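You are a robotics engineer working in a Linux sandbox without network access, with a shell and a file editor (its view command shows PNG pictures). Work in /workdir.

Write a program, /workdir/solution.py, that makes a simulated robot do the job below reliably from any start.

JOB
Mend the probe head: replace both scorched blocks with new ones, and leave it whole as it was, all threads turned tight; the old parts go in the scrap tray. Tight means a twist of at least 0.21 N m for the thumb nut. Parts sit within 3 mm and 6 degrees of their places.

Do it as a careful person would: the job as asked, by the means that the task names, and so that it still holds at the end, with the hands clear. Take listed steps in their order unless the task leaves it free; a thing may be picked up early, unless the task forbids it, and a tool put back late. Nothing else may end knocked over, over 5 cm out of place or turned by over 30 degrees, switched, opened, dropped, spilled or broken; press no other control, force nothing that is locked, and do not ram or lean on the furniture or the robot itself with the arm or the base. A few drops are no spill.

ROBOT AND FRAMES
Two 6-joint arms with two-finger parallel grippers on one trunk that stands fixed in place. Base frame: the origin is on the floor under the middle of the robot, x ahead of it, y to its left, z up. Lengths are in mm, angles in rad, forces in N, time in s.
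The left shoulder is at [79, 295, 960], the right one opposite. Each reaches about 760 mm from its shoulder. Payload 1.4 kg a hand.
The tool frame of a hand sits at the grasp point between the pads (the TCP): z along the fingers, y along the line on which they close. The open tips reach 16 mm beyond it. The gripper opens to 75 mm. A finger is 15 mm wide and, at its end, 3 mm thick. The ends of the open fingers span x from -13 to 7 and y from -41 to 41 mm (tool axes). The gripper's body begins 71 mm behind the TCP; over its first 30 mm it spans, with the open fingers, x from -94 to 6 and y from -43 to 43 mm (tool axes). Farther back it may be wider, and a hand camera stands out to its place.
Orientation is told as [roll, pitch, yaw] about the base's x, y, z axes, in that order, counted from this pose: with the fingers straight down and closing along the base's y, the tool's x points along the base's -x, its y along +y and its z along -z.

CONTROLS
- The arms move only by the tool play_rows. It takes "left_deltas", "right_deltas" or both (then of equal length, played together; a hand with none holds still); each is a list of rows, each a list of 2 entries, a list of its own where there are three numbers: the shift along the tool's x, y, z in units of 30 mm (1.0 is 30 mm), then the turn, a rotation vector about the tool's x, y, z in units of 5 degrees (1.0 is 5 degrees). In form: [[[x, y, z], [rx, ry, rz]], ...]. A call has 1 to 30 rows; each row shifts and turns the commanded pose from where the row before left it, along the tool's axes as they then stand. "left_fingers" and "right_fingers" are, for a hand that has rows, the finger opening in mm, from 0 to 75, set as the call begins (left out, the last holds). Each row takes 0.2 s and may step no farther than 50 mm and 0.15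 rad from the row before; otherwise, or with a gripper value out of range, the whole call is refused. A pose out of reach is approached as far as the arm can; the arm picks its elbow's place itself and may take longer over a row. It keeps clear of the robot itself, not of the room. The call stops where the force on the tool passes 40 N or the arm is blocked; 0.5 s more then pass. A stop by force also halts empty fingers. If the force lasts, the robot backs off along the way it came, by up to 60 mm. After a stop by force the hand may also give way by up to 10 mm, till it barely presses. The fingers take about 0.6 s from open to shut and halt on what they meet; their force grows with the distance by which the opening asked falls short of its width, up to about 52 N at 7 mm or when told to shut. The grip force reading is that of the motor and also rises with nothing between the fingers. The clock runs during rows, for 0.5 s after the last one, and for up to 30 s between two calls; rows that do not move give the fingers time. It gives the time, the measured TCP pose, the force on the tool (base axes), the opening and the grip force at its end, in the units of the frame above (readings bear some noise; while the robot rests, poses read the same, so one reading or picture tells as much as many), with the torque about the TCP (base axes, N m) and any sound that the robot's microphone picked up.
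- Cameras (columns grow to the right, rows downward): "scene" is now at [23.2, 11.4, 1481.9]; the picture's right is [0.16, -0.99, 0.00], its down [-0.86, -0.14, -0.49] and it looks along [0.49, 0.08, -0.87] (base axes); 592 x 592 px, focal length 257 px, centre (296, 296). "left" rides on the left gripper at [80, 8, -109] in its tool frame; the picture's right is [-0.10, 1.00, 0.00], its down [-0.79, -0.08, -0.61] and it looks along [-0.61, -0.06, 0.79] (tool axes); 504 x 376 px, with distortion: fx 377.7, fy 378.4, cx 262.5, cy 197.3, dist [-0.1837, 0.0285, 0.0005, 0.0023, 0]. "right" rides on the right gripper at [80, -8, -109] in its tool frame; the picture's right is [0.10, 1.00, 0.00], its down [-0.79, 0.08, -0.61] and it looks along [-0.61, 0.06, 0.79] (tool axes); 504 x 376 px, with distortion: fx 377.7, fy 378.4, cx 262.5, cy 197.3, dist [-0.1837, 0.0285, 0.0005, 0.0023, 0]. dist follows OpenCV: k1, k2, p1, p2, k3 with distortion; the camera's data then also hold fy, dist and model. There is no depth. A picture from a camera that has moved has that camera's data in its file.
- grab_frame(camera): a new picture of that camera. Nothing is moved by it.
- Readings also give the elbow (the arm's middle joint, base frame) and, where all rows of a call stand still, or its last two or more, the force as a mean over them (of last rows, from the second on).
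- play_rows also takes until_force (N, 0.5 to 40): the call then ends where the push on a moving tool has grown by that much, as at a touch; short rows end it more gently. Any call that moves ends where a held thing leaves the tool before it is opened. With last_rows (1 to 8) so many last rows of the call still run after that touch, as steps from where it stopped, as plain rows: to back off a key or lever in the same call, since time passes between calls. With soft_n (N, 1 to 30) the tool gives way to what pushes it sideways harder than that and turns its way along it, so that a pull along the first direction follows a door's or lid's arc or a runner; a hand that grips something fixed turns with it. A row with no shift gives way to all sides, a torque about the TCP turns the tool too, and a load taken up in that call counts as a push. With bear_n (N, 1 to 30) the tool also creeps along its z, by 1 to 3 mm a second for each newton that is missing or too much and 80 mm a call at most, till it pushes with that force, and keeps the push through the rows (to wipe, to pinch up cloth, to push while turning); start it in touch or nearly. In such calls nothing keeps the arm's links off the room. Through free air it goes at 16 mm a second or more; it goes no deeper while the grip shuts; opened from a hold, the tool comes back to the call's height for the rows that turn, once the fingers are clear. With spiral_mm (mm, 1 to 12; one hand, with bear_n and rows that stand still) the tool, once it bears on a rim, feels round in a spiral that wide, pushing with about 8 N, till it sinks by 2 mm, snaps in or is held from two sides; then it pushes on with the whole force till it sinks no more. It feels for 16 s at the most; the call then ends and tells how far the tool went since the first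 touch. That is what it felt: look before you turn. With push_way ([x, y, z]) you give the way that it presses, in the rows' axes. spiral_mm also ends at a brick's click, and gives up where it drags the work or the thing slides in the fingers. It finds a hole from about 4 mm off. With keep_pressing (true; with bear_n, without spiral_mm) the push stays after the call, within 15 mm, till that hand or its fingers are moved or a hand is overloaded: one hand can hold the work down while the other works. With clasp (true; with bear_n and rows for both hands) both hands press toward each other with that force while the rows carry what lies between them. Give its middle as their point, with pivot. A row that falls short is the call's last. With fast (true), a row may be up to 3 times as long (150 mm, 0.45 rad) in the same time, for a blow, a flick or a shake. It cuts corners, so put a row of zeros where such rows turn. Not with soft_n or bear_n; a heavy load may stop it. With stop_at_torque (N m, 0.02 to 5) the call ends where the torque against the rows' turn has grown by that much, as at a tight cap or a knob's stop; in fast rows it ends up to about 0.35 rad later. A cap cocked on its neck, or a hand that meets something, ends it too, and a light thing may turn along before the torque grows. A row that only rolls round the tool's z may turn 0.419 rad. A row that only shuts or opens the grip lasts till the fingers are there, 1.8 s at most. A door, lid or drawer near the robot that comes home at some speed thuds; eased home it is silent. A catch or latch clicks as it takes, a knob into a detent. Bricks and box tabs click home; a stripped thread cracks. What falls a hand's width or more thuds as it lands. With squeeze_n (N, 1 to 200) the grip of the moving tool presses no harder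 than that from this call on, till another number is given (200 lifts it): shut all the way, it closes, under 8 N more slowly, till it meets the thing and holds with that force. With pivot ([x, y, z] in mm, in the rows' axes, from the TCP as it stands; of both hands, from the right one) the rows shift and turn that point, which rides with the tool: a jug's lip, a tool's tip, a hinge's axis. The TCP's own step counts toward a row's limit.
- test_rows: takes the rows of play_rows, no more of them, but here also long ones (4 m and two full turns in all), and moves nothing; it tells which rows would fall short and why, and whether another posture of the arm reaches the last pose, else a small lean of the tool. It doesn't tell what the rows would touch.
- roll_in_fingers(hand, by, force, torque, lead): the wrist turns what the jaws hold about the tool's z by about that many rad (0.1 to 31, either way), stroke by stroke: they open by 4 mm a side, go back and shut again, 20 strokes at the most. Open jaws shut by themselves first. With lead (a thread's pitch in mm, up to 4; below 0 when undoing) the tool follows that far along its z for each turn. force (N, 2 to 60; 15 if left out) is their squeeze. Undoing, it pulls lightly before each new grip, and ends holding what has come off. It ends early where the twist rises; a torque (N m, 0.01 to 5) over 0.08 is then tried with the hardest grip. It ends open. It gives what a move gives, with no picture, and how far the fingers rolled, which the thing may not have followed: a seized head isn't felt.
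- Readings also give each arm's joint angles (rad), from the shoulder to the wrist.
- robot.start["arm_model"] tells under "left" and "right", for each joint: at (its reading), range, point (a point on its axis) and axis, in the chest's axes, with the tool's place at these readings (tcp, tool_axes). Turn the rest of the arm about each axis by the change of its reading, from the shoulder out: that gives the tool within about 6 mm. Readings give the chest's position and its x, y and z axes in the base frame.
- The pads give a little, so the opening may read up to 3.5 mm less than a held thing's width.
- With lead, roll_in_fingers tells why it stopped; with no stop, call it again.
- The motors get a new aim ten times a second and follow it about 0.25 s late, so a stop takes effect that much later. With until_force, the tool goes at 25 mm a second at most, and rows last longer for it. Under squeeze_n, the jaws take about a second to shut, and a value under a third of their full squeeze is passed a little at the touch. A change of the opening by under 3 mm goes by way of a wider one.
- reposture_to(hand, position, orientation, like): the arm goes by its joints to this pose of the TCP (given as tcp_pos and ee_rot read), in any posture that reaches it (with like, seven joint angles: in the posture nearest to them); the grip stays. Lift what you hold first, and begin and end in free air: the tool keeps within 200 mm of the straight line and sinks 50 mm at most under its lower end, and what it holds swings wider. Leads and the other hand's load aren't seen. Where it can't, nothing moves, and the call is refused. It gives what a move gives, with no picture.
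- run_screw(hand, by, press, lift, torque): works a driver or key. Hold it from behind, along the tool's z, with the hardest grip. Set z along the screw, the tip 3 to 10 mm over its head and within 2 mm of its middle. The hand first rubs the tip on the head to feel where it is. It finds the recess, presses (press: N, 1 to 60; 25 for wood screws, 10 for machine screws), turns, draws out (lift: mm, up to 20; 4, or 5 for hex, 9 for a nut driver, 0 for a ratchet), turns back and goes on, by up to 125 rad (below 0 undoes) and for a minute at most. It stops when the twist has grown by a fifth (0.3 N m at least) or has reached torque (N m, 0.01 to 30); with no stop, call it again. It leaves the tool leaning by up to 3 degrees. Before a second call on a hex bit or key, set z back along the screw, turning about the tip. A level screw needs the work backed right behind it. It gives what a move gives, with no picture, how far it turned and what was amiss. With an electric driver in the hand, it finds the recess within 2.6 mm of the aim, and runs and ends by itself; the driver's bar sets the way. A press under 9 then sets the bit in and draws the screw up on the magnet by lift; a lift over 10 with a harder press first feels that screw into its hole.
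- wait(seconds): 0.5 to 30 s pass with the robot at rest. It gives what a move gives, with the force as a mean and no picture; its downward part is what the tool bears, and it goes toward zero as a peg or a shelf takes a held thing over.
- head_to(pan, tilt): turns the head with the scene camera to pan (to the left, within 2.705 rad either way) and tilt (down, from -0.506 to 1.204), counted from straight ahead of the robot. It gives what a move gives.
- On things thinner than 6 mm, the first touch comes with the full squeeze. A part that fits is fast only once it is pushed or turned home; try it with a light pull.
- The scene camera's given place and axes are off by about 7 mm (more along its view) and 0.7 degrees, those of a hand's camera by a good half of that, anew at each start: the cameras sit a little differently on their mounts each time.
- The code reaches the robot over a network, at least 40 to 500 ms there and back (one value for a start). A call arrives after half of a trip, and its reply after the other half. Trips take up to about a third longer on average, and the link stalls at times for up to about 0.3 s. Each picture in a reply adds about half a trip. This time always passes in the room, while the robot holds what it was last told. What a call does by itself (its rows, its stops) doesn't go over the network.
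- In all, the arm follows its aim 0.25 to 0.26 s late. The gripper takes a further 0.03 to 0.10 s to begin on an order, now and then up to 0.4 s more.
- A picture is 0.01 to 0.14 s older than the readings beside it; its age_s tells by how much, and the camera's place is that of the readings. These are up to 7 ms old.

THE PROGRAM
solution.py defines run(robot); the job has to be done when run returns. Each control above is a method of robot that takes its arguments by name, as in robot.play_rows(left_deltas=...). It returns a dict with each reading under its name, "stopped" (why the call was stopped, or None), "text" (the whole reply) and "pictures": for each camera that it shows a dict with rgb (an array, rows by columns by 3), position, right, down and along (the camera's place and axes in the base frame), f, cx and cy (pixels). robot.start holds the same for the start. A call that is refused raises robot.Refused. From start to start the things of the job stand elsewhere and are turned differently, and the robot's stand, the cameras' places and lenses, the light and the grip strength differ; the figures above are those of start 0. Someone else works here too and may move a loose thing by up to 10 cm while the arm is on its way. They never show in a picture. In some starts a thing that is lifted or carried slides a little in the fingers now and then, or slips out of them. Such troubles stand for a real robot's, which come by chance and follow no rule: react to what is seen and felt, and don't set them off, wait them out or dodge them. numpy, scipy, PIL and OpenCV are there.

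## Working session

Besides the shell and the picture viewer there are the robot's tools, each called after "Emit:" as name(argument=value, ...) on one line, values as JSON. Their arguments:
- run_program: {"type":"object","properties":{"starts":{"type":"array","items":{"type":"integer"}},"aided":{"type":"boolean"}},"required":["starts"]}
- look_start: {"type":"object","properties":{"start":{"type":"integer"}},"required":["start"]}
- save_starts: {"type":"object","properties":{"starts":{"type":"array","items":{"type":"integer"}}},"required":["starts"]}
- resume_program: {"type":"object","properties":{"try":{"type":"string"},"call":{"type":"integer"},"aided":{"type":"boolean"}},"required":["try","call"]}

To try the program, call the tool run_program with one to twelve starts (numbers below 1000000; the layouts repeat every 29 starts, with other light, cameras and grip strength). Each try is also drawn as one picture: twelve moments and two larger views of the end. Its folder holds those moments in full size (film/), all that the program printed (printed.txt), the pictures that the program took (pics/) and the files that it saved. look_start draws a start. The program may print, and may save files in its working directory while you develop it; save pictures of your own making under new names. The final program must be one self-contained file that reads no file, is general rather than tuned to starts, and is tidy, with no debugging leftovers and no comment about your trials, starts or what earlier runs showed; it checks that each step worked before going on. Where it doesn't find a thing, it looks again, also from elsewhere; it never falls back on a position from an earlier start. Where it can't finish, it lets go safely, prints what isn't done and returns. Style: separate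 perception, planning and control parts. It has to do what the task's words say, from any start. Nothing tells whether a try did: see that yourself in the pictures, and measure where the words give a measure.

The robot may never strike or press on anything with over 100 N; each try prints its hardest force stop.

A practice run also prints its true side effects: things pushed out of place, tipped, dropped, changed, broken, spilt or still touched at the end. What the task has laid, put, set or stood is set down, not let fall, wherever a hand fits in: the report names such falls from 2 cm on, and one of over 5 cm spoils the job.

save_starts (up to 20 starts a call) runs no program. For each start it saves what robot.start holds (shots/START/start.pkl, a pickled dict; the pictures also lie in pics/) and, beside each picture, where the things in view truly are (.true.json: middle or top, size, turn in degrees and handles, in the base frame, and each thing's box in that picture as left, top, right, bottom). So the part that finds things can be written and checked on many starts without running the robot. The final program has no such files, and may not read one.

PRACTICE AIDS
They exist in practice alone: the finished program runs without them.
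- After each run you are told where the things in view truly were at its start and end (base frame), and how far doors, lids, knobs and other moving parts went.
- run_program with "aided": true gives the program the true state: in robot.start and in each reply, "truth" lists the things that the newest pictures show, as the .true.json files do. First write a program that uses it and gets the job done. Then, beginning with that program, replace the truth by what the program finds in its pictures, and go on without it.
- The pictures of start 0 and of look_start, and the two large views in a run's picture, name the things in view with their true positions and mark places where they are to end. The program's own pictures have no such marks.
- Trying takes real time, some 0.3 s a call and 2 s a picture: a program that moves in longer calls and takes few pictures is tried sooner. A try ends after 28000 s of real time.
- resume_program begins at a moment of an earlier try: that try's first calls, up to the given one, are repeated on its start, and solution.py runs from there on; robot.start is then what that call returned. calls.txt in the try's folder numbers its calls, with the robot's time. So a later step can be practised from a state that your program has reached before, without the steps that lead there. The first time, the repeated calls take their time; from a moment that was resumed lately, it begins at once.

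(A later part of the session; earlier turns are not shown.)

```bash
cd /workdir && cat src/f_planning.py src/g_grasps.py
```

```text
# =============================================================================
# Planning, part 2: what stands where, and which poses and ways are free
# =============================================================================

MOUNT = Shape().box(300, 810, 850, 897, x=3)
PARK_RADIUS, PARK_HEIGHT, PARK_SWING = 150.0, 990.0, 14 * DEG
TILTS = np.array([0, 10, 20, 28, 35, 41, 46, -12, -24, -34, -42]) * DEG
LEAST_ROOM, LEAST_GAP, TRAVEL_GAP = 0.05, 0.7, 12.0
# How far a way rises and how far it is drawn toward the shoulder, in the order of preference.
DETOURS = sorted(itertools.product((0, 15, 30, 50, 80, 120, 160, 200), (0, 60, 130, 220, 320)),
                 key=lambda detour: detour[0] + 0.3 * detour[1])


class Part:
    """A loose part. Its state: "fitted" in the head, "loose", "held", "lost" or "scrapped"."""

    def __init__(self, name, kind, place, seat=None):
        self.name, self.kind, self.place, self.seat = name, kind, place, seat
        self.state = "loose" if seat is None else "fitted"
        self.secure = seat is not None

    @property
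    def form(self):
        return FORMS[self.kind]


class Scene:
    """Everything that is known about the bench."""

    def __init__(self, head):
        self.head, self.leaflet, self.trays, self.parts, self.bench = head, None, {}, [], BenchMap()
        self.kept_free = Shape()

    def seat(self, x, height):
        return self.head @ pose([x, 0, height])

    def those(self, kind, *states):
        return [part for part in self.parts if part.kind == kind and (not states or part.state in states)]

    def floor_at(self, point):
        """How high above the bench a thing stands at this point."""
        inside = [(np.abs(apply(inverse(place), point)[:2]) < np.array(TRAY_SIZES[colour][:2]) / 2).all()
                  for colour, place in self.trays.items()]
        return TRAY_FLOOR * any(inside)

    def obstacles(self, without=None):
        shape = Shape().add(BASE, self.head, only_hiding=True)
        for x in STUD_X:
            shape.add(STUD, self.seat(x, 0), only_hiding=True)
        for colour, place in self.trays.items():
            shape.add(TRAYS[colour], place, only_hiding=True)
        if self.leaflet is not None:
            shape.add(LEAFLET, self.leaflet, only_hiding=True)
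        for part in self.parts:
            if part is not without and part.state not in ("held", "lost"):
                shape.add(part.form.shape, part.place, only_hiding=True)
        return shape

    def landmark(self, without=None):
        """The head with what is fitted to it, in its own frame."""
        shape, to_head = Shape().add(BASE), inverse(self.head)
        fitted = [part for part in self.parts if part.state == "fitted"]
        for part in fitted:
            shape.add(part.form.shape, to_head @ part.place, only_hiding=part is without or not part.secure)
        for x in STUD_X:
            shape.add(STUD, pose([x, 0, 0]))
        for seat in self.empty_sockets():
            shape.add(SOCKET, to_head @ shifted(seat, -UP * BLOCK_SEAT))
        return shape

    def empty_sockets(self):
        taken = [part.place[:3, 3] for part in self.parts if part.state == "fitted"]
        seats = [self.seat(x, BLOCK_SEAT) for x in SOCKET_X]
        return [seat for seat in seats if all(np.linalg.norm(point - seat[:3, 3]) > 10 for point in taken)]

    def free_spots(self, length, width, yaws, near):
        """Poses on the bare bench for a thing of this size, the nearest and roomiest first."""
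        u, v, yaw = (grid.ravel() for grid in np.meshgrid(np.arange(-300, 301, 15), np.arange(-240, 241, 12), yaws))
        places = self.head @ planar(np.column_stack([u, v, 0 * u]), yaw)
        spine = np.outer(np.linspace(-0.5, 0.5, 1 + round(length / width) * 2) * (length - width), [1, 0, 0])
        points = rotate(places[:, None, :3, :3], spine) + places[:, None, :3, 3]
        room = self.bench.room(points).min(axis=1) - width / 2
        places, points, room = places[room > 8], points[room > 8], room[room > 8]
        solids = self.obstacles().solids + self.kept_free.solids
        room = np.minimum(room, clearance(solids, points + UP * 2, width / 2))
        costs = np.linalg.norm(places[:, :2, 3] - near[:2], axis=1) / 150 + np.maximum(36 - room, 0) / 10
        return ranked(places[room > 8], costs[room > 8])

    def scrap_spots(self):
        """Poses for a block on the floor of the scrap tray, the roomiest first."""
        x, y, yaw = (grid.ravel() for grid in np.meshgrid(np.arange(-24, 25, 12), np.arange(-42, 43, 14),
                                                          np.arange(0, 360, 30) * DEG))
        places = self.trays["red"] @ planar(np.column_stack([x, y, 0 * x + TRAY_FLOOR]), yaw)
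        room = self.scrap_room(places)
        return ranked(places[room > 24], np.maximum(38 - room[room > 24], 0) / 12)

    def scrap_room(self, places):
        """How far poses are inside the scrap tray's walls, and from what stands in it."""
        inside = np.abs(apply(inverse(self.trays["red"]), places[..., :3, 3])[..., :2])
        room = (np.array(TRAY_SIZES["red"][:2]) / 2 - TRAY_WALL - inside).min(axis=-1)
        for part in self.parts:
            if part.state in ("loose", "scrapped"):
                room = np.minimum(room, np.linalg.norm(places[..., :2, 3] - part.place[:2, 3], axis=-1) - 19)
        return room


def ranked(places, costs):
    order = np.argsort(costs)
    return places[order], costs[order]


def clearance(solids, points, radii):
    """For each row of balls, their least distance from the convex solids."""
    points = np.asarray(points, np.float32)
    least = np.full(points.shape[:-2], 60.0)
    if points.size:
        flat = points.reshape(-1, 3)
        middle, half = (flat.max(axis=0) + flat.min(axis=0)) / 2, np.ptp(flat, axis=0) / 2
        for normals, offsets in solids:
            if (normals @ middle - np.abs(normals) @ half - offsets).max() - np.max(radii) < 60:
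                gaps = (normals.astype(np.float32) @ flat.T - offsets.astype(np.float32)[:, None]).max(axis=0)
                least = np.minimum(least, (gaps.reshape(points.shape[:-1]) - radii).min(axis=-1))
    return least


def hand_balls(opening):
    """Balls (x, y, z, radius) that fill out the hand, in the tool's frame. The large ones include a margin."""
    levels = ((17.5, -6, 3), (12, -11, 4), (5, -17, 5), (-2, -23, 6.3), (-10, -30, 7.6), (-28, -45, 15), (-50, -60, 25))
    fingers = [[5.5 + share * (back - 5.5), way * (opening / 2 + out * thickness * (1 - 0.6 * share)), z, 0]
               for z, back, thickness in levels for share in (0, 0.5, 1) for out in (0, 1) for way in (-1, 1)]
    body = [[x, y, -86, 21] for x in (-80, -45, -10) for y in (-30, 0, 30)]
    rest = [[86, 0, -116, 31], [40, 0, -125, 22], [-44, 0, -135, 45], [-44, 0, -185, 45], [-44, 0, -240, 58]]
    return np.array(fingers + body + rest, float)


def park_pose(model, swing=PARK_SWING):
    """High and near its own shoulder, swung outward a little."""
    yaw = math.copysign(1, model.linkage.shoulder[1]) * swing
    return hand_pose([*model.linkage.shoulder[:2] + PARK_RADIUS * np.array([math.cos(yaw), math.sin(yaw)]),
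                      PARK_HEIGHT], yaw)


def sweep(model, start, end):
    """The way by the joints, kept to an even slope."""
    ends = model.aim(np.array([start, end]))[1]
    shares = np.linspace(0, 1, 2 + int(np.abs(ends[1] - ends[0]) @ [40, 25, 25, 15, 15, 9]))[1:]
    tools = model.true_pose(ends[0] + np.outer(shares, ends[1] - ends[0]))
    level = tools.copy()
    level[:, 2, 3] = start[2, 3] + shares * (end[2, 3] - start[2, 3])
    return level if model.aim(level, 2)[2].min() > 0.02 else tools


class Space:
    """The room that one arm has, with the other one parked. The part is the one that it grips or is to grip."""

    def __init__(self, model, scene, opening, part=None, hold=None):
        self.model, self.balls = model, hand_balls(opening)
        parked = Shape().box(300, 190, PARK_HEIGHT - 25, 1400, 190, -1.12 * model.linkage.shoulder[1])
        self.solids = scene.obstacles(part).solids + MOUNT.solids + parked.solids + [(UP[None], np.array([BENCH_Z]))]
        self.load = None if part is None or hold is None else apply(hold, part.form.corners)

    def gaps(self, tools, loaded=False):
        balls = self.balls
        if loaded and self.load is not None:
            balls = np.vstack([balls, np.column_stack([self.load, np.zeros(len(self.load))])])
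        points = balls[:, :3] @ np.swapaxes(tools[:, :3, :3], 1, 2) + tools[:, None, :3, 3]
        return clearance(self.solids, points, balls[:, 3])

    def costs(self, tools, rise=25.0):
        """How awkward each pose is; endless where the hand can't be there, or can't rise from there."""
        room = self.model.linkage.solve(tools)[1]
        near = np.flatnonzero(room > -0.6)
        costs = np.full(len(tools), np.inf)
        if len(near):
            room = np.minimum(*(self.model.aim(shifted(tools[near], UP * up), 2)[2] for up in (0, rise)))
            near, room = near[room > LEAST_ROOM], room[room > LEAST_ROOM]
            gaps = self.gaps(tools[near])
            gaps = np.minimum(gaps, self.gaps(shifted(tools[near], UP * rise)))
            tilt = np.arccos(np.clip(-tools[near, 2, 2], -1, 1))
            costs[near] = np.where(gaps > LEAST_GAP, 2 * tilt ** 2 + 6 * np.maximum(0.25 - room, 0)
                                   + 0.15 * np.maximum(5 - gaps, 0), np.inf)
        return costs

    def route(self, start, goal):
        """Poses on a free way: up, across and down, as low as it can be. None if there is none."""
        ends = np.array([start, goal])
        needs = np.minimum(self.gaps(ends, True), TRAVEL_GAP) - 1.5
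        direct = straight(start, goal, 8)
        if near_each_other(start, goal, 45) and self.gaps(direct, True).min() > needs.min():
            return direct
        outward = (ends[:, :3, 3] - self.model.linkage.shoulder) * [1, 1, 0]
        best, best_spare = None, -6.0
        for rise, pull in DETOURS:
            raised = shifted(ends, np.maximum(ends[:, 2, 3].min() + rise - ends[:, 2, 3], 0)[:, None] * UP)
            pulls = np.clip(np.linalg.norm(outward, axis=1) - 240, 0, pull)
            first, last = turning = shifted(raised, -unit(outward) * pulls[:, None])
            if (pull and pulls.max() < 0.5 * pull) or self.model.aim(turning, 2)[2].min() < 0.02:
                continue
            out, back = polyline(start, raised[0], first), polyline(last, raised[1], goal)
            across = sweep(self.model, first, last)
            spare = min(self.gaps(across, True).min() - (TRAVEL_GAP - 1.5), self.gaps(out, True).min() - needs[0],
                        self.gaps(back, True).min() - needs[1])
            way = np.concatenate([out, across, back])
            if spare > best_spare and self.model.aim(way[3:], 2)[2].min() > 0:
                best, best_spare = way, spare
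            if best_spare >= 0:
                break
        return best


def polyline(*corners):
    return np.concatenate([straight(start, end, 12) for start, end in zip(corners, corners[1:])])


def near_each_other(a, b, distance=25.0):
    change = difference(a, b)
    return np.linalg.norm(change[:3]) < distance and np.linalg.norm(change[3:]) < 10 * DEG


def on_bench(place):
    return upright([*place[:2, 3], BENCH_Z], yaw_of(place))


def squared(hold):
    """A part's pose in the tool's frame once the closing fingers have turned its nearest face square to them."""
    axis = hold[:3, np.abs(hold[1, :3]).argmax()]
    spin = np.cross(axis * np.sign(axis[1]), [0, 1, 0])
    return pose(hold[:3, 3], turn(unit(spin) * math.asin(min(1.0, np.linalg.norm(spin)))) @ hold[:3, :3])
# =============================================================================
# Planning, part 3: grips, strokes and places to look from
# =============================================================================

TIP_CORNERS = np.array([[5.5, 0, 17.5], [-4, 0, 17.5], [-8.5, 0, 14.8]])
STROKE_OPENING = 41.0


def grip_pose(point, yaw, tilt):
    """The hand with its pads over a point, and the lowest corner of its tips as high as that point."""
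    axes = hand_pose(np.zeros(3), yaw, tilt)[..., :3, :3]
    lowest = (axes[..., 2, :] @ TIP_CORNERS.T).min(axis=-1)
    return poses(point - rotate(axes, PAD) * [1, 1, 0] - lowest[..., None] * UP, axes)


class Grip:
    """A pose of one hand round a part: the width that it will hold, and how far it opens on the way there."""

    def __init__(self, side, tool, width, opening, cost, skew=0.0):
        self.side, self.tool, self.width, self.opening, self.cost, self.skew = side, tool, width, opening, cost, skew
        self.target = None


def grip_choices(part):
    """Each way to take hold of a part as it lies: the point for the tips, the yaws, the width and a cost."""
    form, place = part.form, part.place
    middle = apply(place, form.middle)
    underside = middle[2] - np.abs(place[2, :3]) @ form.size / 2
    for lift, extra in zip(form.tip_heights, (0, 0.4)):
        point = np.r_[middle[:2], underside + lift]
        if part.kind == "nut" and lean_of(place) < 0.5:
            yield point, np.arange(0, 360, 15) * DEG, form.size[0], 0.0, extra
            continue
        for axis in form.grip_axes:
            if abs(place[2, axis]) > 0.4:
                continue
            yaw, width = math.atan2(place[1, axis], place[0, axis]), form.size[axis]
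            for skew in ((0, 12, 24, 36, 45) if part.kind == "new" and part.state == "loose" else (0,)):
                yaws = yaw + np.unique(np.add.outer([-90, 90], [-skew, skew])) * DEG
                yield point, yaws, width, skew * DEG, extra + skew / 10


def grips(model, scene, part, tilts=TILTS):
    """The grips that one arm can take on a part, the best first."""
    found = []
    for point, yaws, width, skew, extra in grip_choices(part):
        tools = grip_pose(point, *(grid.ravel() for grid in np.meshgrid(yaws, tilts)))
        for play, narrow in ((12.0, 0.0), (6.0, 0.7)):
            opening = width + play + 20 * math.sin(skew)
            costs = Space(model, scene, opening, part).costs(tools) + extra + narrow
            found += [Grip(model.side, tool, width, opening, cost, skew)
                      for tool, cost in zip(tools[np.isfinite(costs)], costs[np.isfinite(costs)])]
            tools = tools[~np.isfinite(costs)]
    return sorted(found, key=lambda grip: grip.cost)


def best_target(model, scene, part, hold, width, targets):
    """The best of the targets (poses and their costs) for a held part, with its cost; None if none will do."""
    places, costs = targets
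    space = Space(model, scene, width + 8, part)
    for first in range(0, len(places), 400):
        batch = slice(first, first + 400)
        totals = space.costs(places[batch] @ inverse(hold)) + costs[batch]
        if np.isfinite(totals).any():
            return places[batch][totals.argmin()], totals.min()
    return None, np.inf


def best_hop(models, scene, part, targets, effort=None, straight_only=False, tilts=TILTS):
    """The best grip that takes a part to one of the targets, or None. Effort: a further cost for each grip."""
    choices = [(grip.cost + (effort(grip) if effort else 0), grip, model) for model in models
               for grip in grips(model, scene, part, tilts) if not (straight_only and grip.skew)]
    best, best_cost = None, np.inf
    for cost, grip, model in sorted(choices, key=lambda choice: choice[0])[:60]:
        if cost + targets[1].min(initial=np.inf) > best_cost - 0.2:
            break
        hold = inverse(grip.tool) @ part.place
        grip.target, extra = best_target(model, scene, part, hold, grip.width, targets)
        if cost + extra < best_cost:
            best, best_cost = grip, cost + extra
    return best


class Strokes:
    """How one arm turns a nut: with this tilt, between two yaws."""

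    def __init__(self, side, tilt, low, high):
        self.side, self.tilt, self.low, self.high = side, tilt, low, high

    def tool(self, nut_bottom, yaw):
        return grip_pose(nut_bottom + UP * FORMS["nut"].tip_heights[0], yaw, self.tilt)


def plan_strokes(models, scene, nut):
    """The arm and tilt that give the longest strokes on a nut's stud, or None."""
    best, best_score = None, -np.inf
    for model in models:
        space = Space(model, scene, STROKE_OPENING, nut)
        toward = nut.seat[:3, 3] - model.linkage.shoulder
        yaws = math.atan2(toward[1], toward[0]) + np.arange(-135, 136, 3) * DEG
        for tilt in np.arange(0, 41, 5) * DEG:
            costs = space.costs(Strokes(model.side, tilt, 0, 0).tool(nut.seat[:3, 3], yaws), 30)
            for steps in (60, 50, 40, 30, 20):
                worst = np.lib.stride_tricks.sliding_window_view(costs, steps + 1).max(axis=1)
                score = 2 * math.log(steps) - worst.min() - 0.6 * tilt
                if score > best_score:
                    first = worst.argmin()
                    best, best_score = Strokes(model.side, tilt, yaws[first], yaws[first + steps]), score
    return best


def viewpoints(model, scene, point, distance):
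    """Poses from which the hand's camera sees a point above the fingers, and their costs."""
    eye, sight = np.array([80.0, 0.0, -109.0]), unit(np.array([-0.45, 0.0, 0.89]))
    yaws, tilts = (grid.ravel() for grid in np.meshgrid(np.arange(0, 360, 15), [-25, -12, 0, 12, 24, 36]))
    axes = hand_pose(np.zeros(3), yaws * DEG, tilts * DEG)[:, :3, :3]
    tools = poses(point - axes @ (eye + sight * distance), axes)
    space = Space(model, scene, FULL_OPENING)
    costs = space.costs(tools, 0) + 4 * (1 + (axes @ sight)[:, 2]) + np.maximum(45 - space.gaps(tools), 0) / 15
    screen = Shape().add(MOUNT)
    if scene.leaflet is not None:
        screen.add(LEAFLET, scene.leaflet, only_hiding=True)
    hidden = [screen.hides(apply(tool, eye), point[None])[0] for tool in tools]
    return tools, np.where(hidden, np.inf, costs)


def standoff(tool, distance):
    """The pose from which the hand looks at what it is about to grip."""
    return shifted(tool, unit(UP - 0.6 * tool[:3, 2]) * distance)


def turned_about(tool, point, angles, drop=0.0):
    """The hand's poses as it turns about the upright through a point, sinking by drop for each radian."""
    angles = np.asarray(angles)
    return shifted(planar(point, angles) @ shifted(tool, -point), -drop * angles[..., None] * UP)
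```

```bash
cd /workdir && cat src/h_arm.py src/j_job.py dev/wrap.py dev/mock.py solution.py
```

```text
# =============================================================================
# Control, part 1: moving one arm and keeping track of where its hand truly is
# =============================================================================

ROW_SHIFT, ROW_TURN, ROWS_PER_CALL = 30.0, 5 * DEG, 30


class Trouble(Exception):
    """A step did not work out."""


class Link:
    """The robot, with its newest readings."""

    def __init__(self, robot):
        self.robot, self.readings = robot, robot.start
        self.balances = {camera: Picture(data).balance for camera, data in robot.start["pictures"].items()}

    def call(self, name, **arguments):
        try:
            reply = getattr(self.robot, name)(**arguments)
        except self.robot.Refused as refusal:
            raise Trouble(f"{name} was refused: {refusal}") from refusal
        if "left_tcp_pos" in reply:
            self.readings = reply
        return reply

    def picture(self, camera):
        """A picture, taken once the arms have stopped swaying."""
        self.call("wait", seconds=0.6)
        picture = Picture(self.call("grab_frame", camera=camera)["pictures"][camera], self.balances[camera])
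        self.balances[camera] = picture.balance
        return picture


class Arm:
    """One arm. Poses are true ones in the base frame, unless they are called read or commanded."""

    def __init__(self, link, side):
        self.link, self.side = link, side
        start = link.robot.start
        chest = pose(start["chest position"], Rotation.from_matrix(np.transpose(start["chest axes"])).as_matrix())
        self.model = ArmModel(side, Linkage(start["arm_model"][side], chest))
        self.command = self.read()
        self.tool_in_camera = inverse(Picture(start["pictures"][side]).given_pose) @ self.read()
        self.parked, self.calibrated = False, False
        self.load, self.hold, self.width = None, None, 0.0

    def reading(self, name):
        return np.array(self.link.readings[f"{self.side}_{name}"], float)

    def opening(self):
        return float(self.reading("gripper_width"))

    def read(self):
        axes = Rotation.from_euler("xyz", self.reading("ee_rot")).as_matrix() @ FINGERS_DOWN
        return pose(self.reading("tcp_pos"), axes)

    def joints(self):
        return self.model.linkage.solve(self.read())[0]

    def where(self):
        return corrected(self.read(), self.model.error(self.joints(), self.read()))

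    def camera(self):
        return self.where() @ inverse(self.tool_in_camera)

    def picture(self):
        """A picture with the fingers masked. Until the arm is calibrated, they show where the camera sits."""
        picture = self.link.picture(self.side)
        if not self.calibrated:
            fit = find_tool(picture, self.side, self.opening(), self.tool_in_camera)
            self.tool_in_camera = fit.place if fit.support > 0.5 else self.tool_in_camera
        hide_fingers(picture, self.side, self.opening(), self.tool_in_camera)
        return picture

    def locate(self, picture, shape, place, hint=None):
        """The hand's true pose from a picture of a shape whose place is known, and how sure that is; or None."""
        axes, guess = self.camera()[:3, :3].T, inverse(self.camera()) @ place
        best = None
        for widening in (1.5, 4.0):
            root = self.model.doubt(self.joints()) * widening
            shifts, turns = axes @ root[:3], axes @ root[3:]
            twists = np.vstack([shifts + np.cross(self.tool_in_camera[:3, 3], turns.T).T, turns])
            fits = [fit_shape(picture, shape, guess, twists)]
            if fits[0].support < 0.62 or np.abs(turns).max() > DEG:
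                fits.append(fit_shape(picture, shape, guess, twists, search_shape(picture, shape, guess, twists)))
            if hint is not None:
                fits.append(fit_shape(picture, shape, guess, twists, inverse(self.camera()) @ hint))
            fit = max(fits, key=lambda each: each.support)
            if fit.support > (0.45 if best is None else best[0] + 0.05) and fit.count > 25:
                scale = np.linalg.inv(root)
                best = (fit.support, place @ inverse(fit.place) @ self.tool_in_camera,
                        scale.T @ (fit.information - np.eye(6)) @ scale)
            if fit.support > 0.55 or fit.count < 10 or not self.calibrated:
                break
        return best and best[1:]

    def learn(self, tool, information):
        self.model.learn(self.joints(), self.read(), difference(tool, self.read()), information)

    def lag(self):
        """How far the command is ahead of the hand: a shift and a turn."""
        return difference(self.command, self.read())

    def anchor(self):
        """In free air the command lies about the reading: draws the reckoned command a little toward that."""
        lag, creep = self.lag(), np.r_[[0.4] * 3, [0.08 * DEG] * 3]
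        limits = np.r_[[5.0] * 3, [1.4 * DEG] * 3]
        self.command = corrected(self.read(), np.clip(lag - np.clip(0.25 * lag, -creep, creep), -limits, limits))

    def play(self, commands, fingers=None, **options):
        """Runs the commanded pose through the given ones. Gives the reason if that ended early, else None."""
        self.parked = False
        for first in range(0, len(commands), ROWS_PER_CALL):
            rows, reached = [], self.command
            for command in commands[first:first + ROWS_PER_CALL]:
                step = inverse(reached) @ command
                rows.append([(step[:3, 3] / ROW_SHIFT).tolist(), (turn_vector(step) / ROW_TURN).tolist()])
                reached = command
            arguments = {f"{self.side}_deltas": rows, **options}
            if fingers is not None:
                arguments[f"{self.side}_fingers"] = float(min(fingers, FULL_OPENING))
            reply = self.link.call("play_rows", **arguments)
            self.command = reached
            if reply["stopped"] or "out of reach" in reply["text"]:
                self.command = self.read()
                return reply["stopped"] or "the pose is out of reach"
        return None

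    def glide(self, commands, step=36.0, angle=0.14, pause=0, **options):
        """Runs smoothly through commanded poses, after some rows of rest for the fingers."""
        way = np.concatenate([self.command[None], straight(self.command, commands[0], 10), commands[1:]])
        return self.play([self.command] * pause + list(paced(self.model.linkage, way, step, angle)), **options)

    def follow(self, way, **options):
        return self.glide(self.model.aim(np.array(way))[0], **options)

    def move(self, target, step=24.0, **options):
        return self.follow([target], step=step, **options)

    def nudge(self, change, step=16.0, **options):
        """Moves the commanded pose by a shift and a turn, whatever the hand is doing."""
        return self.glide(corrected(self.command, np.r_[change, 0, 0, 0][:6])[None], step, **options)

    def settle(self, target, within=0.8, angle=0.7 * DEG, tries=5, height=None):
        """Leads the command on until the hand, which trails it, is at the target. Only for free air."""
        for _ in range(tries):
            miss = difference(target, self.where())
            if (np.linalg.norm(miss[:2]) < within and abs(miss[2]) < (height or within)
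                    and np.linalg.norm(miss[3:]) < angle):
                return True
            if self.nudge(miss * 0.9) or np.abs(self.lag()[:3]).max() > 9:
                return False
        return False

    def set_fingers(self, opening):
        return self.play([self.command], fingers=opening)

    def holds(self):
        return self.load is not None and self.opening() > 0.55 * self.width

    def load_place(self):
        return self.where() @ self.hold
# =============================================================================
# The job
# =============================================================================


class Job(Fitter):

    def take_stock(self):
        self.survey()
        scene = self.scene

        def fitted(name, kind, x, height):
            return Part(name, kind, scene.seat(x, height), scene.seat(x, height))

        scene.parts = [fitted(f"{end} nut", "nut", x, NUT_SEAT) for end, x in zip(("left", "right"), STUD_X)]
        scene.parts.append(fitted("guard plate", "plate", 0, PLATE_SEAT))
        for number, x in enumerate(SOCKET_X, 1):
            scene.parts.append(fitted(f"block {number}", "new", x, BLOCK_SEAT))
            scene.parts[-1].secure = False

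    def remove_plate(self):
        plate = self.scene.those("plate")[0]
        near = plate.seat[:3, 3]
        arm = self.pick(plate, lambda: self.bench_spots(plate, near))
        if arm is None:
            raise Trouble("no hand can take the guard plate")
        self.set_aside(arm, near)
"""dev wrapper helpers: recording, tracing, checkpoints"""
from dl import *
import dl,traceback
from rec import extra
class Rec:
    def __init__(s,r,offset=0): s.r=r;s.start=r.start;s.Refused=r.Refused;s.log=[('start',{},r.start)];s.offset=offset;s.notes={}
    def n(s): return s.offset+len(s.log)-1
    def __getattr__(s,n):
        def f(**k):
            o=getattr(s.r,n)(**k);s.log.append((n,k,o));return o
        return f
    def save(s): pickle.dump(s.log,open('log.pkl','wb'));pickle.dump(s.notes,open('notes.pkl','wb'));TR.flush()
TR=open('trace.txt','w')
def tr(*a): print(*a,file=TR)
def caller():
    return '<'.join(f.name for f in traceback.extract_stack()[::-1] if '/src/' in f.filename and f.name not in('<lambda>',))[:70]
_play=Arm.play
def play(a,commands,fingers=None,**k):
    r=_play(a,commands,fingers,**k);o=a.link.readings;lag=a.lag();W=a.where()
    J=a.link.robot.job;H=inverse(J.scene.head) if J.scene else np.eye(4)
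    ld='' if not a.load else 'load %s'%(H@W@a.hold)[:3,3].round(1)
    tr(f'[{a.link.robot.n()}] t={o["clock"]} {a.side[0]} {caller()} n={len(commands)} f={fingers} tcp',(H@W)[:3,3].round(1),'lag',lag[:3].round(1),(lag[3:]/DEG).round(1),'F',o[a.side+'_ft_force'],'Tz',o[a.side+'_torque'][2],'w',a.opening(),ld,r or '')
    return r
Arm.play=play
_look=Looker.look
def look(J,arm,without=None):
    before=arm.where();v=_look(J,arm,without);R=J.link.robot;d=difference(arm.where(),before)
    tr(f'[{R.n()}] LOOK {arm.side[0]} {caller()} fixed={v.fixed}',d[:3].round(1),(d[3:]/DEG).round(2))
    R.notes[R.n()]=dict(side=arm.side,camera=v.camera,tool=arm.where(),tic=arm.tool_in_camera,opening=arm.opening(),load=arm.load and arm.load.kind,hold=arm.hold,head=J.scene.head,parts=[(p.name,p.kind,p.state,p.place.copy(),p.secure) for p in J.scene.parts],trays=dict(J.scene.trays),i=len(R.log)-1)
    return v
Looker.look=look
def keep(J,name):
    R=J.link.robot;J.link.robot=None;rd=J.link.readings;J.link.readings={k:v for k,v in rd.items() if k not in('pictures',)}
    pickle.dump((J,R.n()),open(f'ck_{R.n()}.pkl','wb'));J.link.robot=R;J.link.readings=rd
    tr('CHECKPOINT',name,'call',R.n())
def begin(robot,ck=None):
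    if ck is None:
        R=Rec(robot);J=Job(R)
    else:
        J,n=pickle.load(open(ck,'rb'));R=Rec(robot,n);J.link.robot=R
    R.job=J
    return R,J
"""crude offline stand-in for the robot: kinematics, painter's renderer, toy contact. For logic errors only."""
from plan1 import *
RGB=dict(orange=(190,112,38),brass=(150,112,32),beige=(135,130,100),grey=(90,90,90),blue=(30,72,130),bench=(48,74,93),green=(30,82,43),red=(120,30,28),dark=(30,29,28),white=(150,150,145))
def prism_faces(outline,lo,hi,col):
    o=np.asarray(outline,float);n=len(o);F=[(np.column_stack([o,[hi]*n]),col),(np.column_stack([o,[lo]*n])[::-1],col)]
    for a,b in zip(o,np.roll(o,-1,0)): F.append((np.array([[*a,lo],[*b,lo],[*b,hi],[*a,hi]]),col))
    return F
def flat(o,z,col): return [(np.column_stack([o,[z]*len(o)]),col)]
def faces(kind):
    if kind=='nut': return [prism_faces(circle(14.8,sides=12),0,17,'brass'),flat(circle(4.3),17.01,'dark')]
    if kind=='plate': return [prism_faces(rectangle(224,52),0,8,'orange')]+[flat(rectangle(25.6,13.6,x),8.01,'dark') for x in SOCKET_X]+[flat(circle(4.4,x),8.01,'dark') for x in STUD_X]
    c='blue' if kind=='new' else 'dark'
    return [prism_faces(rectangle(22,14),0,7.5,c),prism_faces(rectangle(30,24),7.5,23.5,c)]+[prism_faces(rectangle(1.5,1.5,x,y),23.5,38,'brass') for x in(-9,-3,3,9) for y in(-3.5,3.5)]
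class Refused(Exception): pass
class Mock:
    Refused=Refused
    def __init__(s,start,seed=0,events=None):
        s.d=pickle.load(open(f'/workdir/shots/{start}/start.pkl','rb'));s.S=scene_of(start);s.rng=np.random.default_rng(seed)
        if 'green' not in s.S.trays:
            a,b=[p.place[:3,3] for p in s.S.those('new','loose')];s.S.trays['green']=upright([*((a+b)/2)[:2],720],math.atan2(*(a-b)[1::-1])+math.pi/2)
        s.M={m.side:m for m in models_of(start)};s.t=0;s.events=events;s.pan=(0,1.0);s.ncalls=0;s.npics=0
        for m in s.M.values(): m.weights=s.rng.normal(size=len(m.weights))*0.8;m.weights[-6:]*=.3
        s.cmd={h:readpose(s.d,h) for h in s.M};s.cur=dict(s.cmd);s.w={h:75. for h in s.M};s.held={h:None for h in s.M};s.T={h:0. for h in s.M}
        s.cam={h:inverse(s.cmd[h])@Picture(s.d['pictures'][h]).given_pose for h in s.M}
        s.camerr={h:pose(s.rng.normal(size=3)*[2,2,4]) for h in s.M}
        for p in s.S.parts: p.thread=p.kind=='nut';p.over=12.
        s.start={**s.d,**s.reply()};s.start['pictures']=s.d['pictures']
    def true(s,h,read=None):
        read=s.cur[h] if read is None else read
        return corrected(read,s.M[h].features(s.M[h].linkage.solve(read)[0])@s.M[h].weights)
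    def reply(s,stop=None,text=''):
        o=dict(stopped=stop,text=text,clock=round(s.t,1),pictures={})
        for h in s.M:
            T=s.cur[h];q=s.M[h].linkage.solve(T)[0]
            o.update({h+'_tcp_pos':T[:3,3].round(1).tolist(),h+'_ee_rot':Rotation.from_matrix(T[:3,:3]@FINGERS_DOWN).as_euler('xyz').tolist(),h+'_joint angles':np.insert(q,2,0).tolist(),h+'_gripper_width':round(s.w[h],1),h+'_ft_force':(difference(T,s.cmd[h])[:3]*2.3).round(1).tolist(),h+'_torque':[0,0,s.T[h]],h+'_grasp_force':52.*bool(s.held[h])})
        return o
    def head_to(s,pan,tilt): s.pan=(pan,tilt);s.t+=1;return s.reply()
    def wait(s,seconds): s.t+=seconds;return s.reply()
    def floor(s,p):
        L=apply(inverse(s.S.head),p.place[:3,3])
        if abs(L[0])<118 and abs(L[1])<50:
            if p.kind=='plate': return 720+(33 if np.hypot(*L[:2])<1.5 else 51)
            if p.kind=='nut': return 720+(49.4 if np.hypot(abs(L[0])-94,L[1])<1.5 else 51)
            return 720+(8 if np.hypot(np.abs(L[0]-np.array(SOCKET_X)).min(),L[1])<1.5 else 15)
        return 720+s.S.floor_at(p.place[:3,3])
    def drop(s,h):
        p=s.held[h][0];s.held[h]=None
        if not p.thread:
            z=s.floor(p)
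            if p.place[2,3]-z>3: print('MOCK fall',p.name,round(p.place[2,3]-z,1))
            p.place=upright([*p.place[:2,3],z],yaw_of(p.place))
    def play_rows(s,**k):
        h='left' if 'left_deltas' in k else 'right';rows=k[h+'_deltas'];f=k.get(h+'_fingers');s.ncalls+=1
        if not 1<=len(rows)<=30: raise Refused('rows')
        m=3 if k.get('fast') else 1
        for a,b in rows:
            if np.linalg.norm(a)*30>50*m or np.linalg.norm(b)*5*DEG>.15*m: raise Refused(f'step {np.linalg.norm(a)*30:.0f} {np.linalg.norm(b)*5*DEG:.2f}')
        if s.events: s.events(s,h)
        s.t+=.7;s.T[h]=0
        if f is not None:
            if s.held[h] and f>s.w[h]+1: s.drop(h)
            if not s.held[h]:
                T=s.true(h);old=s.w[h];s.w[h]=f
                for p in s.S.parts:
                    L=inverse(T)@p.place;c=apply(L,p.form.middle);wd=28.5 if p.kind=='nut' else p.form.size[np.abs(L[1,:3]).argmax()]
                    if np.abs(c-PAD)[[0,2]].max()<11 and abs(c[1])<(old-wd)/2+2 and f<wd<old+1:
                        if p.state=='fitted' and abs(c[1])>3: print('MOCK off-centre grip',p.name,c)
                        L[1,3]-=c[1];s.held[h]=[p,squared(L)];s.w[h]=wd-1;break
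        for a,b in rows:
            s.t+=.2;c=s.cmd[h]@pose(np.array(a)*30,turn(np.array(b)*5*DEG))
            if s.M[h].linkage.solve(c)[1]<-.01: s.cmd[h]=s.cur[h];return s.reply(None,'out of reach')
            s.cmd[h]=c;s.cur[h]=c;T=s.true(h)
            if s.held[h]:
                p,L=s.held[h];P=T@L
                if p.thread:
                    d=wrap(yaw_of(P)-yaw_of(p.place));z=p.place[2,3];stud=p.place[:2,3]
                    if d>0 and p.over>0: p.over-=d/DEG
                    else: z+=d*PITCH/2/math.pi
                    if z<761: p.over=max(p.over,0)+(761-z)/PITCH*360;z=761
                    p.place=upright([*stud,z],yaw_of(P));s.T[h]=max(0,p.over)*.035*(d<0)
                    if np.linalg.norm(P[:2,3]-stud)>4: print('MOCK nut strain',P[:2,3]-stud)
                    s.cur[h]=shifted(c,UP*(z-P[2,3])*.7)
                    if z>769.3: p.thread=False
                    if s.T[h]>k.get('stop_at_torque',9): s.cmd[h]=s.cur[h];return s.reply('the torque grew by the amount asked')
                else:
                    old=p.place;p.place=P;z=s.floor(p)
                    if old[2,3]<z-1: z=old[2,3] if P[2,3]<old[2,3] else -1;z=min(z,s.floor(Part('',p.kind,old)))
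                    if P[2,3]<z:
                        s.cur[h]=shifted(c,UP*(z-P[2,3])*.7);p.place=shifted(P,UP*(z-P[2,3]))
                        if p.kind=='nut' and abs(z-769.4)<.01 and wrap(yaw_of(P)-yaw_of(old))<-.05: p.thread=True;p.over=0;p.place=upright([*min((n.seat[:2,3] for n in s.S.those('nut')),key=lambda q:np.linalg.norm(q-P[:2,3])),769.2],yaw_of(P))
            S=s.S;keep=S.parts;S.parts=[q for q in keep if not(s.held[h] and q is s.held[h][0])]
            g=Space(s.M[h],S,s.w[h],s.held[h] and s.held[h][0]).gaps(T[None])[0];S.parts=keep
            if g<-2.5: print('MOCK touch',h,round(g,1),apply(inverse(S.head),T[:3,3]))
        return s.reply()
    def grab_frame(s,camera):
        s.t+=.2;s.npics+=1;d=dict(s.d['pictures'][camera]);S=s.S
        if camera=='scene':
            A=spins(UP,s.pan[0])@spins([0,1,0],s.pan[1])@np.array([[0,0,1],[-1,0,0],[0,-1,0.]]);given=pose(d['position'],A);C=shifted(given,[4,-3,5])
        else: given=s.cur[camera]@s.cam[camera];C=s.true(camera)@s.cam[camera]@s.camerr[camera]
        d.update(position=given[:3,3],right=given[:3,0],down=given[:3,1],along=given[:3,2])
        pic=Picture(d);Ci=inverse(C);k=2;im=np.full((pic.height*k,pic.width*k,3),(110,108,100),np.uint8)
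        def paint(group,P):
            for pts,col in group:
                W=apply(P,pts);n=unit(np.cross(W[1]-W[0],W[2]-W[1]))
                if n@(C[:3,3]-W[0])<=0: continue
                Q=apply(Ci,np.concatenate([np.linspace(a,b,int(np.linalg.norm(b-a)/15)+2) for a,b in zip(W,np.roll(W,-1,0))]))
                cv2.fillPoly(im,[((pic.project(Q)*k+(k-1)/2)*16).astype(np.int32)],tuple(float(c*(.62+.38*n[2]+.1*n[0])) for c in RGB[col]),cv2.LINE_8,4)
        for x in range(-900,470,137):
            for y in range(-200,400,150): paint(flat(rectangle(137,150,x+68.5,y+75),0,'bench'),S.head)
        lo,hi=np.r_[0,LEAFLET_FRONT],np.r_[0,LEAFLET_TOP];hf=np.array([210,0,0]);paint([(np.array([lo-hf,lo+hf,hi+hf,hi-hf]),'white')],S.leaflet)
        for c,P in S.trays.items():
            l,w,hh=TRAY_SIZES[c];paint(prism_faces(rectangle(l,w),0,hh,c),P)
        for g in(prism_faces(rectangle(280,24),0,3,'grey'),prism_faces(rectangle(236,115,0,-7.5),0,5.7,'grey'),prism_faces(rectangle(236,100),6,15,'beige'),*[flat(rectangle(22.8,14.8,x),15.01,'grey') for x in SOCKET_X],*[prism_faces(circle(8,x),15,33,'grey')+prism_faces(circle(4,x),33,51,'grey') for x in STUD_X]): paint(g,S.head)
        for p in sorted(S.parts,key=lambda p:(round(p.place[2,3]/6),-np.linalg.norm(p.place[:3,3]-C[:3,3]))):
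            for i,g in enumerate(faces(p.kind)):
                if not(i==0 and p.kind in('old','new') and abs(p.place[2,3]-728)<1): paint(g,p.place)
        if camera=='scene': paint(prism_faces(rectangle(300,800),870,893,'grey'),np.eye(4))
        else:
            for c,r in finger_polygons(camera,s.w[camera]):
                ring_=np.vstack([c,r,c[:1]]);Q=apply(Ci@s.true(camera),np.concatenate([np.linspace(a,b,6) for a,b in zip(ring_,ring_[1:])]))
                cv2.fillPoly(im,[((pic.project(Q)*k+(k-1)/2)*16).astype(np.int32)],RGB['dark'],cv2.LINE_8,4)
        im=cv2.resize(im,None,fx=1/k,fy=1/k,interpolation=cv2.INTER_AREA)
        d['rgb']=np.clip(im+s.rng.normal(size=im.shape)*1.5,0,255).astype(np.uint8)
        return dict(stopped=None,text='taken',pictures={camera:d})
    def report(s):
        H=inverse(s.S.head);print('END t',round(s.t),'calls',s.ncalls,'pics',s.npics)
        for p in s.S.parts: print('  ',p.name,p.kind,(H@p.place)[:3,3].round(1),round(yaw_of(H@p.place)/DEG),p.thread and round(p.over*.035,2))
if __name__=='__main__':
    import os,importlib.util
    os.makedirs('/workdir/v/m',exist_ok=True);os.chdir('/workdir/v/m')
    sp=importlib.util.spec_from_file_location('sol','/workdir/solution.py');m=importlib.util.module_from_spec(sp);sp.loader.exec_module(m)
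    for st in sys.argv[1:]:
        R=Mock(int(st));t0=time.time()
        try: m.run(R)
        finally: R.report();print('cpu',time.time()-t0)
import sys; sys.path.insert(0,'/workdir/dev')
from wrap import *
def run(robot):
    R,J=begin(robot,'/workdir/runs/014_start0/ck_69.pkl')
    s0=pickle.load(open('/workdir/runs/013_start0/log.pkl','rb'))[0][2]
    for h,a in J.arms.items():
        a.latest=(None,None);a.tool_as_given=inverse(Picture(s0['pictures'][h]).given_pose)@readpose(s0,h)
    Arm.anchor=lambda a:None
    try:
        nut=J.scene.those('nut')[1]
        arm,S=J.ready_strokes(nut);bottom=nut.place[:3,3].copy()
        import copy
        def peek(tag):
            m=copy.deepcopy(arm.model.__dict__);J.look(arm,nut);arm.model.__dict__=m
            q=arm.model.linkage.solve(arm.command)[0];tr('     ',tag,'dq',((q-arm.joints())*1000).round(),(arm.joints()*1000).round())
        def swing(b,a0,a1,f,n,ease,rise=0):
            s=np.linspace(0,1,n+1)[1:]
            if ease: s=0.25*s+0.75*(1-np.cos(s*math.pi))/2
            arm.follow(S.tool(b+np.outer(s,UP*rise),a0+s*(a1-a0)),1,0.42,fingers=f,fast=True)
        def wait(t): J.link.call('wait',seconds=t)
        up=bottom+UP*22
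        arm.move(S.tool(up,S.low),8);peek('up')
        for n,ease in((10,0),(10,0),(14,1)):
            swing(up,S.low,S.high,41,n,ease);peek('high');peek('high');swing(up,S.high,S.low,41,n,ease);peek('low');peek('low');wait(2);peek('waited')
        for d in (UP*8,-UP*8,np.array([8,5,0]),np.array([-8,-5,0])):
            arm.nudge(d,4);peek(str(d))
    finally: R.save()
```

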